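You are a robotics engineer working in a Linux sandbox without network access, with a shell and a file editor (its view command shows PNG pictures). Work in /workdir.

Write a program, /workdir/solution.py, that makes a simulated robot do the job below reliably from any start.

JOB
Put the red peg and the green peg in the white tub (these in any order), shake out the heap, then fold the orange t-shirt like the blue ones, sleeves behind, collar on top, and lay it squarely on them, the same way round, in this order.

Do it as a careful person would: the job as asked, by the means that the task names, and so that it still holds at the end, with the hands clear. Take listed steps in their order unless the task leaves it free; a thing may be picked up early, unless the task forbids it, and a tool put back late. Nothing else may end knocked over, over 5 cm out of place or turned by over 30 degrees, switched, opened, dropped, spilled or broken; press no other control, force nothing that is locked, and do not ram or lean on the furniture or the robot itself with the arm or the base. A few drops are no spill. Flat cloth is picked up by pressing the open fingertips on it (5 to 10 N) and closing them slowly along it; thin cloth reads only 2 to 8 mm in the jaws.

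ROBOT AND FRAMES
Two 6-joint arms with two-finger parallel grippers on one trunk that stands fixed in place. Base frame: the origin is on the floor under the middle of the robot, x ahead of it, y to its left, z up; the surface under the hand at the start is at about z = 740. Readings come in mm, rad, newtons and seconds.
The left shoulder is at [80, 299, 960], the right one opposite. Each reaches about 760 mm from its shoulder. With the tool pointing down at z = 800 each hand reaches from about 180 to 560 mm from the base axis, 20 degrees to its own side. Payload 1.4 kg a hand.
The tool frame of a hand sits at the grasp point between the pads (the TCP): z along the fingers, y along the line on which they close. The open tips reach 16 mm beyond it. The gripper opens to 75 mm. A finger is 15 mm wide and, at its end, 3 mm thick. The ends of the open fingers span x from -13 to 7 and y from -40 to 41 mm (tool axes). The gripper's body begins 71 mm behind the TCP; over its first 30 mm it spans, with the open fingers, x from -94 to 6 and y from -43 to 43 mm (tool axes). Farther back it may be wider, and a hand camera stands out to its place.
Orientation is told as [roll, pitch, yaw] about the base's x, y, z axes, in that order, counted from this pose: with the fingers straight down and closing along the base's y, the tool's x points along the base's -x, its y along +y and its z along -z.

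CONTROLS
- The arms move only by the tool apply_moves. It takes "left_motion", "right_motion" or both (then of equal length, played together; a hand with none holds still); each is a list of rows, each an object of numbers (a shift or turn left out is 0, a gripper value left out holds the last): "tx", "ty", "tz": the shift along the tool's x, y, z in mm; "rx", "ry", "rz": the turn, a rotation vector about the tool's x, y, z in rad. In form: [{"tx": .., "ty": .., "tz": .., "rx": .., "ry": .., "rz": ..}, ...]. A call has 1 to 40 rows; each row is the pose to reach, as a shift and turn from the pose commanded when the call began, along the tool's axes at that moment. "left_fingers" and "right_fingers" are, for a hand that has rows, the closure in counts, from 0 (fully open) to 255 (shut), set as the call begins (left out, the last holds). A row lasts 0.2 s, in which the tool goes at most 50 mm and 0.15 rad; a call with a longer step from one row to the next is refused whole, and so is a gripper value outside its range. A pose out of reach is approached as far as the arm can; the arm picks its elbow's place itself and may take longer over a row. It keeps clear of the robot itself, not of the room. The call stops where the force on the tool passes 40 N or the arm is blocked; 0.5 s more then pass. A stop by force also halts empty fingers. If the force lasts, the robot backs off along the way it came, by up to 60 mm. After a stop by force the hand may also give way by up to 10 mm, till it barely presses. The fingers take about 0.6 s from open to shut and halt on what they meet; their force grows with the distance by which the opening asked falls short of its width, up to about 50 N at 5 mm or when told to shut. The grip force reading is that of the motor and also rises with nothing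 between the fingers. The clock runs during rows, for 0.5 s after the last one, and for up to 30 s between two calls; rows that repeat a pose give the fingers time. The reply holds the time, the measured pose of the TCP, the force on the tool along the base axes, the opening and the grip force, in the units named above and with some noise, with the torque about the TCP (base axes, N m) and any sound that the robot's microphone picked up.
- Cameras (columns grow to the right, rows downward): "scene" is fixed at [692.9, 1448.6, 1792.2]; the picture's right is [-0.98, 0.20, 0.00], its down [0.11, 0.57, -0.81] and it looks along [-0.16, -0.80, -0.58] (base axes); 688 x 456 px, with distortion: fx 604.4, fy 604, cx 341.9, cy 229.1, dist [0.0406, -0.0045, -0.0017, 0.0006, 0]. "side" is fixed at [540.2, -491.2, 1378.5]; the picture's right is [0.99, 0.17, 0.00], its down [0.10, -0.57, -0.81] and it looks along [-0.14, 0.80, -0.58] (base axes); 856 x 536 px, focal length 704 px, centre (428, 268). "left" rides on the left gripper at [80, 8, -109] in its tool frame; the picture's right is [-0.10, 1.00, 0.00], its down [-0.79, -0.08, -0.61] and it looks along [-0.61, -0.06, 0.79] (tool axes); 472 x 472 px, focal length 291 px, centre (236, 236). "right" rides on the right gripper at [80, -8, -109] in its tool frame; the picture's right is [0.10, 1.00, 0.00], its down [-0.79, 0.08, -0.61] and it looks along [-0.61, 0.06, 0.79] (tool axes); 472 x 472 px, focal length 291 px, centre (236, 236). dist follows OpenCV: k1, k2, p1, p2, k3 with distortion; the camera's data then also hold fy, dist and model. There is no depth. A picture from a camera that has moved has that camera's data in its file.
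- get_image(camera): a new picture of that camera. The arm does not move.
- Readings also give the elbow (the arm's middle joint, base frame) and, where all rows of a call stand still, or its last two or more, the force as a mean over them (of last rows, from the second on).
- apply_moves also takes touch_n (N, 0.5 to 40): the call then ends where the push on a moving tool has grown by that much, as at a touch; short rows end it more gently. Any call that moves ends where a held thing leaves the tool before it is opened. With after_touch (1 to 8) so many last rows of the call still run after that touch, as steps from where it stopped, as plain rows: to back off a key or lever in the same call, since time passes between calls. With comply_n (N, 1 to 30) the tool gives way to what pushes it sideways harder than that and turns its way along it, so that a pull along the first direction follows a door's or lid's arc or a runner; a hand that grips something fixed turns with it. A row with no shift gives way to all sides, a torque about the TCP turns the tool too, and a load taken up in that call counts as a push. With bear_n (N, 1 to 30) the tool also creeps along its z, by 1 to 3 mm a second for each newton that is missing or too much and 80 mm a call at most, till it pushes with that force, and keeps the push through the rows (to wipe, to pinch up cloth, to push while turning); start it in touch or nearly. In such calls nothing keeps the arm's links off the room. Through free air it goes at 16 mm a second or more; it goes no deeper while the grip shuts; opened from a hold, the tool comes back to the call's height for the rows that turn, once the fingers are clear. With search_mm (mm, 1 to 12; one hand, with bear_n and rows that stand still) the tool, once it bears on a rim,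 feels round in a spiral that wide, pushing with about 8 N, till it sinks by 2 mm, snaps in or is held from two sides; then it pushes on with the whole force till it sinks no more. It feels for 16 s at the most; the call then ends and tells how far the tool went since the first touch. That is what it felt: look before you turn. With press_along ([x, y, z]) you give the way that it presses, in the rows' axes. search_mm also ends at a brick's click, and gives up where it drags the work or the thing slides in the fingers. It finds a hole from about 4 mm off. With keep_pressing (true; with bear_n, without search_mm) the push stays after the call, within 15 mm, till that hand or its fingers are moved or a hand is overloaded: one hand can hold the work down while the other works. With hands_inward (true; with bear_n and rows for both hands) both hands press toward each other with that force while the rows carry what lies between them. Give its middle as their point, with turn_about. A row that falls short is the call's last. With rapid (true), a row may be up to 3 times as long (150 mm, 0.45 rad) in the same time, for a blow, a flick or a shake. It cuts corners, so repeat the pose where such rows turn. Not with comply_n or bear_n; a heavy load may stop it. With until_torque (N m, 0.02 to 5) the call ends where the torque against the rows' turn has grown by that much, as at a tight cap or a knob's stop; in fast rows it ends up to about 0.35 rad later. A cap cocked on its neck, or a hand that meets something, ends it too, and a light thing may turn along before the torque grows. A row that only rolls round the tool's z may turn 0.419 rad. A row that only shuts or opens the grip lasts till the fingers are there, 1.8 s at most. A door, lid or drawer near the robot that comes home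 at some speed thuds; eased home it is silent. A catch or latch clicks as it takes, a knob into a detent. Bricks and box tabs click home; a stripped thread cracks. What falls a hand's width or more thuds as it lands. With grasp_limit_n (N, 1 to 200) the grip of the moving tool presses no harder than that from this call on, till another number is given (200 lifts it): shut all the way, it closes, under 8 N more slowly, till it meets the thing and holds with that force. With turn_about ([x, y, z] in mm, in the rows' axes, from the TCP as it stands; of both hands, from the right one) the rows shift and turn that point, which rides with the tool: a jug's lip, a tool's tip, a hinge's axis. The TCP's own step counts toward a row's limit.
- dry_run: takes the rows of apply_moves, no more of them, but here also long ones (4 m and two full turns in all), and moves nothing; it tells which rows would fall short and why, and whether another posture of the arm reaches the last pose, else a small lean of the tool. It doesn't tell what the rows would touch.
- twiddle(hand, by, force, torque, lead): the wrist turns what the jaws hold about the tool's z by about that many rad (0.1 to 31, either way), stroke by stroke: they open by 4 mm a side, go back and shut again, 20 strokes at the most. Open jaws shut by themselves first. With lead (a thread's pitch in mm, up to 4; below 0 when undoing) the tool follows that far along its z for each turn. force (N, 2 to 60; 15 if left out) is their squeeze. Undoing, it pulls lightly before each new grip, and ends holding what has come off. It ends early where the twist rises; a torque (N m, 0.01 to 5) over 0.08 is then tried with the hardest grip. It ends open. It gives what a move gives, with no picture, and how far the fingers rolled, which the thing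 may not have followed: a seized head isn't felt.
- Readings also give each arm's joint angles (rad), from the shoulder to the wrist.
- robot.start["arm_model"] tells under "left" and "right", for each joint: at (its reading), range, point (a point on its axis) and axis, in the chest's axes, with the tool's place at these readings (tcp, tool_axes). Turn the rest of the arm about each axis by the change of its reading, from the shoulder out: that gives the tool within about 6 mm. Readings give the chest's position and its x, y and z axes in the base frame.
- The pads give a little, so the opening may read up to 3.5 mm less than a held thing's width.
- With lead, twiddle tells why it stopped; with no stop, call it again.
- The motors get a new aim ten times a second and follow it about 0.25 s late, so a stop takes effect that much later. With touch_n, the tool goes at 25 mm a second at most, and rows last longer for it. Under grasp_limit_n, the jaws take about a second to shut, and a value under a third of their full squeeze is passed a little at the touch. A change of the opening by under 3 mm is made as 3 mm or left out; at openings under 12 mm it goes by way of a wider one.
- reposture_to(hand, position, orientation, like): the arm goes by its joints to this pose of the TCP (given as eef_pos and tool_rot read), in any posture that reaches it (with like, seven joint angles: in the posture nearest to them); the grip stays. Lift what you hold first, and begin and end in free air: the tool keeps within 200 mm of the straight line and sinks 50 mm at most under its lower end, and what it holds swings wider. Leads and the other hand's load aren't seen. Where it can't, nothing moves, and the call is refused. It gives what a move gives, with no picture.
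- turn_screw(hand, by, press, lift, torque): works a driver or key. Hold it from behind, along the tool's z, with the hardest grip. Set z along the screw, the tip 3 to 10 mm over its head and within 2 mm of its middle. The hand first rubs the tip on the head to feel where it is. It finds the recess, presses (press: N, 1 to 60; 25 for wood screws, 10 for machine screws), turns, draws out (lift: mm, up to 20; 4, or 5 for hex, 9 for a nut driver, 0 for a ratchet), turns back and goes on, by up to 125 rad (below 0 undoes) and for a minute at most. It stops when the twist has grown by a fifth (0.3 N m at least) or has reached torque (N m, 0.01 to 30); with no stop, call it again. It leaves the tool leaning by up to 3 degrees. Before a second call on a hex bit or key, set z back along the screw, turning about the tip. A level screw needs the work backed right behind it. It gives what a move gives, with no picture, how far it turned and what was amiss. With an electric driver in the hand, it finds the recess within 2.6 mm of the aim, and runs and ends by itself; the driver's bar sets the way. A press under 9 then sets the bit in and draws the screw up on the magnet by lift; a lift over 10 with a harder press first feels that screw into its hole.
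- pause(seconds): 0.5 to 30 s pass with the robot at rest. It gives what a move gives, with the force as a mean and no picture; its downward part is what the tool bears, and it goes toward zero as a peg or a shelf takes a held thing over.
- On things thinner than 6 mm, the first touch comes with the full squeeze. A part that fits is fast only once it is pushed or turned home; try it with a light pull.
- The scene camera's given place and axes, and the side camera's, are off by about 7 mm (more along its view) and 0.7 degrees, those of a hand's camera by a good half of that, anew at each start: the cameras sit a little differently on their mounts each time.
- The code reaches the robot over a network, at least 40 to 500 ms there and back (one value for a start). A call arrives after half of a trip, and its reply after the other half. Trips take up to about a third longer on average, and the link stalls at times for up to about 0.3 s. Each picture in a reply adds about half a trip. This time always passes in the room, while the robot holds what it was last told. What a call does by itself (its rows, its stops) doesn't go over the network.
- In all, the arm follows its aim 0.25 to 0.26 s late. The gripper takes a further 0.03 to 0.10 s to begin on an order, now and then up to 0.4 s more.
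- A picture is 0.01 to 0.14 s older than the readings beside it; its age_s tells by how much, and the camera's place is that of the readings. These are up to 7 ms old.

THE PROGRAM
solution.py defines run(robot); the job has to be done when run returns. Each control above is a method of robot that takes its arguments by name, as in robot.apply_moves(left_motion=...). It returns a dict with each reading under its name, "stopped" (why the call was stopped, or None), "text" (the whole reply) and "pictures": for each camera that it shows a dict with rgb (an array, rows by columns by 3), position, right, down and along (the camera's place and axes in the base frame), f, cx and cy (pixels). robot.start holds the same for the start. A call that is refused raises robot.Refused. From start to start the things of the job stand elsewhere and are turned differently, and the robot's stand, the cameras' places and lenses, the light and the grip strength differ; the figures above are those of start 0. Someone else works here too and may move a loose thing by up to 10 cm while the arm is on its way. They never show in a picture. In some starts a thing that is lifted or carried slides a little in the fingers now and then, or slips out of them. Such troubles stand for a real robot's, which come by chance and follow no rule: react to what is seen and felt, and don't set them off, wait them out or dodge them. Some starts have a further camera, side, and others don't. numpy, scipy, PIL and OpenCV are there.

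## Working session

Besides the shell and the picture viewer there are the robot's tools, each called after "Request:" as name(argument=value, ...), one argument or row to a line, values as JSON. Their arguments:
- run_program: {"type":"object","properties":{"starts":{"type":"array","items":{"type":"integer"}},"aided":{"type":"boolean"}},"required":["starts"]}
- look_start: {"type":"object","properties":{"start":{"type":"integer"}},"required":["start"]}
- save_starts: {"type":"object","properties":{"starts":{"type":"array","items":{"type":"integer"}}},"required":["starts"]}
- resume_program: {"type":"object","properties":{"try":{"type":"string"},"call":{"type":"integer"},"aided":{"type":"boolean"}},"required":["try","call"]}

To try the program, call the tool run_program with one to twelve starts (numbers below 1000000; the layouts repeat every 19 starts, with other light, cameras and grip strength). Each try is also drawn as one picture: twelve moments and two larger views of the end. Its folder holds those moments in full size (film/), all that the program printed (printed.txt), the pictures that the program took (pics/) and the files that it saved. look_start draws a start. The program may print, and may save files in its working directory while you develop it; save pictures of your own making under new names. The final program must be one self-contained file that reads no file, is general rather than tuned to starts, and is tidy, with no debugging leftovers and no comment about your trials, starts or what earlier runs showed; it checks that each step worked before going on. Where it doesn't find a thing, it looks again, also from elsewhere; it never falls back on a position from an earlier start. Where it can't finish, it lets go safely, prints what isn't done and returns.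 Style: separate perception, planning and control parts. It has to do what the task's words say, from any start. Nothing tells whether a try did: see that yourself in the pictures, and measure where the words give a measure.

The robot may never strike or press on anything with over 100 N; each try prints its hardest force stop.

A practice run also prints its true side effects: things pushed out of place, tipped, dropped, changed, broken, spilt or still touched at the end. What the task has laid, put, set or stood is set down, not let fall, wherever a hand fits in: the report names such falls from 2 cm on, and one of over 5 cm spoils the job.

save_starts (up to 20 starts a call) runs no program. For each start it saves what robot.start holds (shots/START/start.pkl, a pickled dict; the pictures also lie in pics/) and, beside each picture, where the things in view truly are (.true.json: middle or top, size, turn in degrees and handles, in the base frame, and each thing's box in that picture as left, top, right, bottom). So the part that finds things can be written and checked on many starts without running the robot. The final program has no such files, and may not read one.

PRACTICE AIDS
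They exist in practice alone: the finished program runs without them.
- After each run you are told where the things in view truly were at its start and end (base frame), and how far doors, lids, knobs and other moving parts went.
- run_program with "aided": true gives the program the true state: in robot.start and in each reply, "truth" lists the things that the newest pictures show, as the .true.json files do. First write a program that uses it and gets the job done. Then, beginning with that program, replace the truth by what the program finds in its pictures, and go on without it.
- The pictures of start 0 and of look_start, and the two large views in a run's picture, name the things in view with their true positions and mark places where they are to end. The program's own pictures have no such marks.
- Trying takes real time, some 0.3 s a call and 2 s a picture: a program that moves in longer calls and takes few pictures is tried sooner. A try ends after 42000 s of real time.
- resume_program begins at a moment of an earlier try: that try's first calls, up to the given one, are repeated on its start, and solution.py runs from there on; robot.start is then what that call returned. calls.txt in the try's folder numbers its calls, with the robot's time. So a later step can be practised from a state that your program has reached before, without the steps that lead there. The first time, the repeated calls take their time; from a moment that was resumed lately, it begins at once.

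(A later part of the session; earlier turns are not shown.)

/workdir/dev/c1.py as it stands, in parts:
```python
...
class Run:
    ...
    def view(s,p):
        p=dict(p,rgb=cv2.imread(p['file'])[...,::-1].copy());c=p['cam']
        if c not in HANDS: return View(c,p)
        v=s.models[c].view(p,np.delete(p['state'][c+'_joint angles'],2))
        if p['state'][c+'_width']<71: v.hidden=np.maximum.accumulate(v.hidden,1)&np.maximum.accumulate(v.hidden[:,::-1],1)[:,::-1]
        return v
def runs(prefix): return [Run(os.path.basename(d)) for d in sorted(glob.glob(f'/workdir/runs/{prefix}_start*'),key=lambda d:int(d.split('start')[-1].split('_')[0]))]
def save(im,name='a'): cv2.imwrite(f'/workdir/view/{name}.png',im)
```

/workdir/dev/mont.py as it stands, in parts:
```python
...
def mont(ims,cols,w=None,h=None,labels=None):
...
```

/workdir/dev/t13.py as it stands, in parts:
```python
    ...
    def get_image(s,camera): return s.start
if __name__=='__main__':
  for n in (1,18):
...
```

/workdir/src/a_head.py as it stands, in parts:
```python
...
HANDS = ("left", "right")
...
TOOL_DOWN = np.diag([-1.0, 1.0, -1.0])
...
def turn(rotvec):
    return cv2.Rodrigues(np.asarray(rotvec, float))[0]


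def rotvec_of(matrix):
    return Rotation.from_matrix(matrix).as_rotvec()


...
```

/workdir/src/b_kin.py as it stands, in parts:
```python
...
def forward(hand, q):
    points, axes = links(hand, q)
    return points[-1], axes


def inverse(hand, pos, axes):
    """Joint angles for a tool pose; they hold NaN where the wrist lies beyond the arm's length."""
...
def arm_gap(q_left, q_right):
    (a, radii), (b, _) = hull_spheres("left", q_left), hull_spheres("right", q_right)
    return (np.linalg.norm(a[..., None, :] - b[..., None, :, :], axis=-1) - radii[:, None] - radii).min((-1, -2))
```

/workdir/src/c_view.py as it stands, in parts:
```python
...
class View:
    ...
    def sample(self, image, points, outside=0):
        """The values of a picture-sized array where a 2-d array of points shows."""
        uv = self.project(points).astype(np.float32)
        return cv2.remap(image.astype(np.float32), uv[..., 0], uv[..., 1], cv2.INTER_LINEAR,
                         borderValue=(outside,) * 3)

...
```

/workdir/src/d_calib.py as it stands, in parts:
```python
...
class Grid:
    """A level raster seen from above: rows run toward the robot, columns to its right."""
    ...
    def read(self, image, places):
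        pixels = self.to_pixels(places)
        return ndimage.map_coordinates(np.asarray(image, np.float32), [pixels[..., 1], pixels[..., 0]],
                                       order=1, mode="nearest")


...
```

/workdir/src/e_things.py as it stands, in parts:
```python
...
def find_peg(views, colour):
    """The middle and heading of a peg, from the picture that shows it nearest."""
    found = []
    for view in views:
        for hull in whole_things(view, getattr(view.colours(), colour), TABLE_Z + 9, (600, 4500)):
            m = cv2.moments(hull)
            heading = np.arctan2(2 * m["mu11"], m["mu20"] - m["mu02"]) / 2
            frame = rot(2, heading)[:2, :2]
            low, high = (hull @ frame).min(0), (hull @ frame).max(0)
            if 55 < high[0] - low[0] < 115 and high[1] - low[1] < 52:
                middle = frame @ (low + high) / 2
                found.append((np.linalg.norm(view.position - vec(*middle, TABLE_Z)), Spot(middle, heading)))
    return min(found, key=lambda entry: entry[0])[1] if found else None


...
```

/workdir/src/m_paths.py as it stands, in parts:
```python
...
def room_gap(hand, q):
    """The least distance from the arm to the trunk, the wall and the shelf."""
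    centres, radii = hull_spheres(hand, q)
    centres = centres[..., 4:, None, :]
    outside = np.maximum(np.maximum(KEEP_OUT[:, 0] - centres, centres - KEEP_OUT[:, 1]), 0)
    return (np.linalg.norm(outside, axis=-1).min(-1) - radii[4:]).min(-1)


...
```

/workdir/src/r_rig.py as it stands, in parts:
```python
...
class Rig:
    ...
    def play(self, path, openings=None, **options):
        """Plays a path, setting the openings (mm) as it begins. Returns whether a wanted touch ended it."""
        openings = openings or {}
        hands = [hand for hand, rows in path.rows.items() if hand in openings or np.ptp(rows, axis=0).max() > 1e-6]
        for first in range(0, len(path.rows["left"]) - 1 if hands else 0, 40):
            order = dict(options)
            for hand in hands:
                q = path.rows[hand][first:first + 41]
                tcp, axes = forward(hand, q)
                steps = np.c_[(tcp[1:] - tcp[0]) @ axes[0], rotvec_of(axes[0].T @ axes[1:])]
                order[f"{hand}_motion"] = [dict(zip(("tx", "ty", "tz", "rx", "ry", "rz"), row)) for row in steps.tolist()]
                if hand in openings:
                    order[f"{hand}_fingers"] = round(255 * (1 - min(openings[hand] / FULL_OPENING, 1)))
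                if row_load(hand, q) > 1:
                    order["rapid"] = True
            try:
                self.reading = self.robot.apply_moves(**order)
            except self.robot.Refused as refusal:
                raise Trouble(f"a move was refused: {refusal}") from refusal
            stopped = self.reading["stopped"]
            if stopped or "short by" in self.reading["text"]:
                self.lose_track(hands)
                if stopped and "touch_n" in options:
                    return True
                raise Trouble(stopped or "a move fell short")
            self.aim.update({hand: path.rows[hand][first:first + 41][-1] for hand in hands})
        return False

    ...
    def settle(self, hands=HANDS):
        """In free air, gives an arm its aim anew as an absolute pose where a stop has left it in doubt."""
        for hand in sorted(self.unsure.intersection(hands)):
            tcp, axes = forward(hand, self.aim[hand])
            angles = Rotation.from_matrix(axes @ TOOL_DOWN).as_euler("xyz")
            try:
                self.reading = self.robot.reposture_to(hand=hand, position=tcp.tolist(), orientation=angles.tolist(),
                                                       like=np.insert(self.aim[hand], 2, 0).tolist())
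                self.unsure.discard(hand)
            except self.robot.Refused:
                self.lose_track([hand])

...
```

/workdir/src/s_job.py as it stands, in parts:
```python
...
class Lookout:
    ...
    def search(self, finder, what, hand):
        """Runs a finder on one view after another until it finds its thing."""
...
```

```bash
cd /workdir && for s in 005_start0 005_start1 005_start2 005_start4 006_start8; do echo == $s; grep -v "^ \|Trace" runs/$s/notes.txt | cut -c1-110 | uniq -f3; done; cat > dev/t14.py <<'E'
exec(open('/workdir/dev/c1.py').read())
r=Run('005_start0')
print([(c[0][:5],c[2].get('clock')) for c in r.calls[:12]])
P=[p for p in r.pics if p['call']>26 and p['cam']=='left'][:4]
r2=Run('005_start1');P+=[p for p in r2.pics if p['call']>26 and p['cam']=='left'][1:5]
r2=Run('006_start6');P+=[p for p in r2.pics if p['call']>26 and p['cam']=='left'][-5:-1]
save(mont([cv2.imread(p['file']) for p in P],4,400,400,[p['file'][-25:] for p in P]))
E
python3 dev/t14.py
```

```text
== 005_start0
[23 18s 1m] calibrated
[34 39s 1m] trouble the red peg is no longer there
[70 107s 2m] trouble the green peg is no longer there
IndexError: list index out of range

== 005_start1
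[23 13s 0m] calibrated
[36 31s 1m] trouble the red peg is no longer there
[96 109s 2m] green in
IndexError: list index out of range

== 005_start2
[23 22s 1m] calibrated
[36 47s 1m] trouble the red peg is no longer there
[74 113s 2m] red in
[84 132s 2m] trouble the green peg is no longer there
[153 218s 3m] press (746.0, 751.8, 1.8) (746.0, 749.8, 2.6)
[154 219s 3m] press (742.0, 747.3, 1.8) (742.0, 746.5, 2.4)
[155 220s 3m] press (738.0, 743.0, 1.8) (738.0, 741.6, 1.9)
[156 222s 3m] press (734.0, 739.2, 3.1) (734.0, 738.4, 2.8)
[157 223s 4m] press (730.0, 738.4, 4.6) (730.0, 737.6, 6.4)
[158 224s 4m] press (726.0, 738.1, 5.8) (726.0, 737.0, 8.2)
[162 229s 4m] end
== 005_start4
[23 15s 1m] calibrated
[34 34s 1m] trouble the red peg is no longer there
[70 92s 2m] trouble the green peg is no longer there
[133 144s 3m] press (746.0, 752.7, 2.3) (746.0, 751.1, 2.3)
[134 145s 3m] press (742.0, 748.0, 2.0) (742.0, 746.4, 2.1)
[135 146s 3m] press (738.0, 743.7, 1.6) (738.0, 741.4, 2.9)
[136 147s 3m] press (734.0, 740.8, 0.4) (734.0, 739.9, 4.6)
[137 148s 3m] press (730.0, 737.9, 4.6) (730.0, 739.3, 7.3)
[138 148s 3m] press (726.0, 737.9, 6.4) (726.0, 739.3, 9.9)
[142 153s 3m] end
== 006_start8
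[23 14s 0m] calibrated
[34 31s 1m] trouble the red peg is no longer there
[70 76s 1m] trouble the green peg is no longer there
[133 125s 2m] press (746.0, 755.3, 1.9) (746.0, 750.3, 2.7)
[134 126s 2m] press (742.0, 749.9, 2.2) (742.0, 746.4, 1.6)
[135 126s 2m] press (738.0, 746.0, 3.0) (738.0, 742.3, 2.0)
[136 127s 2m] press (734.0, 740.9, 2.7) (734.0, 737.7, 4.1)
[137 128s 2m] press (730.0, 740.1, 4.7) (730.0, 737.6, 4.7)
[138 129s 2m] press (726.0, 739.4, 6.8) (726.0, 737.0, 8.6)
[142 134s 2m] end
[('start', 0.0), ('apply', 1.5), ('repos', 2.5), ('repos', 3.6), ('get_i', None), ('get_i', None), ('apply', 6.0), ('get_i', None), ('get_i', None), ('apply', 8.5), ('get_i', None), ('get_i', None)]
```

View /workdir/view/a.png

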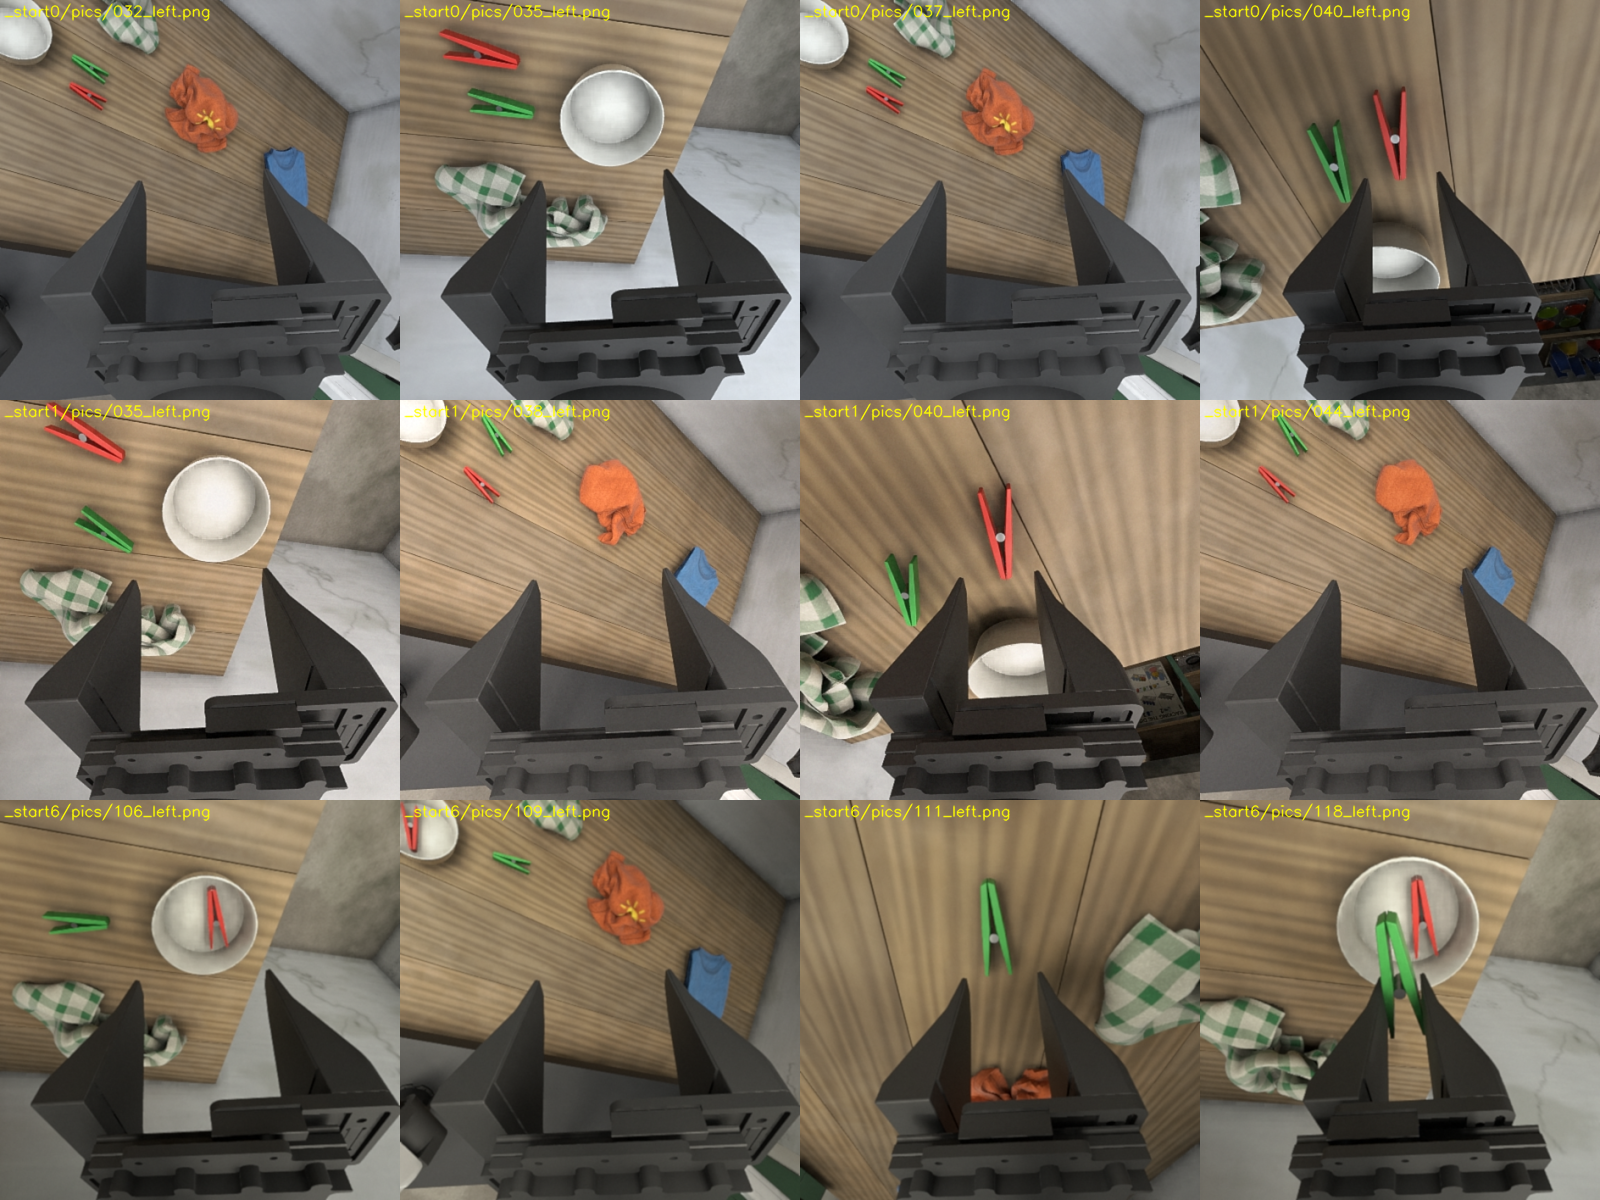

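```bash
cd /workdir && cat > dev/t15.py <<'E'
exec(open('/workdir/dev/c1.py').read())
def jac(h,q):
    p,R=forward(h,q+np.vstack([np.zeros(6),1e-5*np.eye(6)]))
    return (p[1:]-p[0])*1e5/1000, rotvec_of(R[1:]@R[0].T)*1e5
def track(r,h):
    p=None;out=[]
    for name,kw,rep,_,_ in r.calls:
        if name=='reposture_to' and kw['hand']==h: p=np.array(kw['position']);R=Rotation.from_euler('xyz',kw['orientation']).as_matrix()@TOOL_DOWN
        if name=='apply_moves' and h+'_motion' in kw and p is not None:
            Q=[inverse(h,p,R)]
            for row in kw[h+'_motion']:
                v=list(row.values());Q.append(inverse(h,p+R@v[:3],R@turn(v[3:])))
            p,R=forward(h,Q[-1]);q=np.delete(rep[h+'_joint angles'],2);Jv,Jw=jac(h,q)
            out.append((Q[-1]-q,-(Jv@rep[h+'_force']+Jw@rep[h+'_wrist_torque']),Q[-1]-Q[-2],Q[-1]-Q[0],q,np.full(6,kw.get('rapid',False)),np.r_[forward(h,q)[0]-p,0,0,0]))
    return np.array(out)
if __name__=='__main__':
  for r in runs('005')[:5:2]+runs('006')[2:]:
    for h in HANDS:
        D=track(r,h);s=''
        K=[np.polyfit(D[:,0,j],D[:,1,j],1) for j in range(6)]
        fr=[]
        for j in range(6):
            m=np.abs(D[:,2,j])>0.003
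            A=np.c_[np.sign(D[m,2,j]),np.ones(m.sum())];c=np.linalg.lstsq(A,D[m,0,j],rcond=None)[0];fr.append([*c,np.std(D[m,0,j]-A@c)])
        fr=(np.array(fr).T*1e3).round().astype(int)
        print(r.name,h,len(D),'K',np.array(K)[:,0].round(),'fric',fr[0],'bias',fr[1],'sd',fr[2])
  r=Run('005_start4')
  for h in HANDS:
    for d in track(r,h)[-10:-2]: print(h,(d[0]*1e3).round(),d[1],d[4])
  import re
  for r in (Run('005_start2'),Run('005_start4'),Run('006_start8')):
    T=collections.Counter()
    for h,Q,aim,text in r.kept['dry'][0]:
        T[re.sub(r'[\d.]+','#',text)[:200]]+=1
    print(T, sorted(round(min(room_gap(h,Q).min(),arm_gap(aim['left'],Q).min())) for h,Q,aim,text in r.kept['dry'][0])[:5])
E
python3 dev/t15.py
```

```text
005_start0 left 48 K [ 25. -25.  85.  68.  -9.   1.] fric [ 4 13  9  8  9  7] bias [-1  3 -2  0  1 -1] sd [ 4  7 11  5  3  4]
005_start0 right 8 K [ -6. -40. 159. -40.  -7.   3.] fric [0 0 0 0 0 0] bias [0 0 0 0 0 0] sd [-9223372036854775808 -9223372036854775808 -9223372036854775808 -9223372036854775808 -9223372036854775808 -9223372036854775808]
005_start2 left 63 K [ 36.   1.  80.  26. -11.   8.] fric [ 4 10 11  8 10  8] bias [ 1  4 -3  2  1  0] sd [3 5 8 6 3 4]
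005_start2 right 28 K [ 57.  40. 118. -21. -15.   1.] fric [ 5 10  7  7  6  5] bias [-2  4 -1  0 -3  2] sd [1 7 2 7 0 1]
005_start4 left 58 K [ 12.  -2.  27.  -5. -17.   4.] fric [ 3 13 13  3  5 10] bias [-1  5 -7  3 -2 -3] sd [ 8  9 21 16  6  8]
005_start4 right 20 K [24. 30. 50.  8.  5.  0.] fric [ 3 11 10 10 10  4] bias [-2  6 -5 -2  0 -2] sd [ 4  8  6 10  0  5]
006_start8 left 58 K [ 15.  -4.  38.   2. -10.   0.] fric [ 4 13 10  6  9  7] bias [ 1  3  1  1  1 -1] sd [ 7 10 19 11  5  6]
006_start8 right 20 K [ 36.  20. 103. -15. -10.   7.] fric [ 4 10 11  9  8 10] bias [ 3  5 -5  3  2  2] sd [1 7 2 8 0 0]
left [-11.  25.  -9.   3.  -8.   1.] [-0.31 -0.08 -1.2  -0.98  0.08 -0.1 ] [ 0.55  0.57  1.76  0.75  1.57 -1.13]
left [ -6.  20.  -3. -10.  -5.   3.] [-0.5   0.47  0.08 -0.21  0.12 -0.03] [ 0.55  0.66  1.8   0.64  1.57 -1.13]
left [-8. 18.  0. -8. -5.  1.] [-0.11  0.9   0.67  0.1  -0.09  0.02] [ 0.55  0.67  1.8   0.62  1.57 -1.13]
left [-4. 16.  1. -7. -5.  3.] [-0.49  0.75  0.5   0.04  0.11 -0.01] [ 0.55  0.69  1.8   0.61  1.57 -1.13]
left [ -4.  14.   3. -11.  -5.   3.] [-0.08  0.45  0.09 -0.16 -0.03 -0.02] [ 0.55  0.7   1.8   0.6   1.57 -1.13]
left [ -6.  17.   4. -10.  -5.   1.] [-0.48  1.03  1.85  1.06  0.15  0.12] [ 0.55  0.7   1.8   0.59  1.57 -1.13]
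left [ -6.  20.   4. -15.  -5.   1.] [ 0.39  0.88 -0.56 -0.92 -0.26 -0.1 ] [ 0.55  0.71  1.8   0.58  1.57 -1.13]
left [ -6.  30.   6. -25.  -5.   1.] [-0.3   1.41 -0.33 -1.04  0.04 -0.19] [ 0.55  0.71  1.8   0.58  1.57 -1.13]
right [ -5.  14.  11. -13.   2.  -4.] [ 0.02  0.97  1.59  0.76  0.05 -0.06] [0.33 0.38 2.07 0.64 1.55 1.88]
right [-4.  8.  9. -8.  2. -4.] [ 0.17  0.5   0.58  0.22 -0.01 -0.06] [0.33 0.5  2.11 0.48 1.55 1.88]
right [-5. 12.  7. -5.  2. -4.] [ 0.11  0.69  0.35 -0.01  0.03  0.  ] [0.33 0.5  2.12 0.47 1.55 1.88]
right [-4. 10.  6. -2.  2. -4.] [-0.38  0.63  0.35  0.    0.28  0.01] [0.33 0.52 2.12 0.45 1.55 1.88]
right [-4.  9.  2. -1.  2. -4.] [-0.01  0.96  0.67  0.1   0.14 -0.01] [0.33 0.53 2.13 0.43 1.55 1.88]
right [-4. 16.  5. -9.  2. -2.] [ 0.1   1.15  0.25 -0.28  0.22  0.05] [0.33 0.54 2.13 0.43 1.55 1.87]
right [ -2.  26.   6. -22.   2.  -2.] [ 0.32  1.6  -0.05 -0.7   0.1   0.05] [0.33 0.54 2.13 0.43 1.55 1.87]
right [ -2.  39.   8. -34.   2.  -2.] [-0.1   2.54  0.66 -0.52  0.44  0.01] [0.33 0.54 2.13 0.43 1.55 1.87]
Counter({'every row is in reach': 21, 'right hand would fall short: row # (row #: the arm would meet the other arm; short by # mm and # rad; no clear posture reaches the last pose from here; it does with the tool turned by [#, #, #] rad ab': 2, 'right hand would fall short: row #, #, # (row #: the arm would meet the other arm; short by # mm and # rad; another posture of the arm reaches the last pose)': 1, 'right hand would fall short: row #, # (row #: the arm would meet the other arm; short by # mm and # rad; no clear posture reaches the last pose from here; it does with the tool turned by [#, -#, #] ra': 1}) [-24, -24, -24, -24, -23]
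Counter({'every row is in reach': 14, 'right hand would fall short: row # (row #: the arm would meet the other arm; short by # mm and # rad; no clear posture reaches the last pose from here; it does with the tool turned by [#, #, #] rad ab': 3, 'right hand would fall short: row #, #, # (row #: the arm would meet the other arm; short by # mm and # rad; no clear posture reaches the last pose from here; it does with the tool turned by [#, -#, #]': 2, 'right hand would fall short: row #, #, # (row #: the arm would meet the other arm; short by # mm and # rad; another posture of the arm reaches the last pose)': 2, "right hand would fall short: row #, # (row #: the arm would meet the robot's body; short by # mm and # rad; no clear posture reaches the last pose from here; it does with the tool turned by [-#, #, -#": 1, 'right hand would fall short: row #, # (row #: the arm would meet the other arm; short by # mm and # rad; another posture of the arm reaches the last pose)': 1, "right hand would fall short: row # (row #: the arm would meet the robot's body; short by # mm and # rad; no clear posture reaches the last pose from here)": 1, 'right hand would fall short: row #, # (row #: the arm would meet the other arm; short by # mm and # rad; no clear posture reaches the last pose from here; it does with the tool turned by [#, -#, #] ra': 1}) [-34, -31, -25, -24, -24]
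Counter({'every row is in reach': 22, 'right hand would fall short: row #, #, # (row #: the arm would meet the other arm; short by # mm and # rad; no clear posture reaches the last pose from here; it does with the tool turned by [-#, #, -#': 1, "right hand would fall short: row #, # (row #: the arm would meet the robot's body; short by # mm and # rad; no clear posture reaches the last pose from here; it does with the tool turned by [-#, #, -#": 1, "right hand would fall short: row # (row #: the arm would meet the robot's body; short by # mm and # rad; no clear posture reaches the last pose from here; it does with the tool turned by [#, #, -#] ra": 1}) [-24, -24, -22, -22, -22]
numpy/_core/_methods.py:222: RuntimeWarning: Degrees of freedom <= 0 for slice
  ret = _var(a, axis=axis, dtype=dtype, out=out, ddof=ddof,
numpy/_core/_methods.py:180: RuntimeWarning: invalid value encountered in divide
  arrmean = um.true_divide(arrmean, div, out=arrmean,
numpy/_core/_methods.py:214: RuntimeWarning: invalid value encountered in scalar divide
  ret = ret.dtype.type(ret / rcount)
/workdir/dev/t15.py:25: RuntimeWarning: invalid value encountered in cast
  fr=(np.array(fr).T*1e3).round().astype(int)
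```

```bash
cd /workdir && cat > dev/t16.py <<'E'
exec(open('/workdir/dev/c1.py').read())
import re
A=[];B=[];ims=[]
for r in (Run('005_start2'),Run('005_start4'),Run('006_start8')):
    for h,Q,aim,text in r.kept['dry'][0]:
        m=re.search(r'\(row (\d+)',text)
        if m:
            k=int(m.group(1))
            if 'other arm' in text: A.append(round(arm_gap(aim['left'],Q[k])))
            else: B.append(round(room_gap(h,Q[k])))
    P=[p for p in r.pics if p['cam']=='right'][-3:-1]
    for p in P[:1]:
        v=r.view(p);g=Grid((320,660),(-550,-210),0.7,782)
        ims+= [v.rgb[...,::-1],v.sample(v.rgb,g.points)[...,::-1].astype(np.uint8)]
print(A,B); save(mont(ims[::2]+ims[1::2],3,480,480))
E
python3 dev/t16.py
```

```text
[-15, -18, -13, -21, -20, -5, -31, 6, -25, -21, -34, -24, -21, -22] [-14, -24, -22, -18]
```

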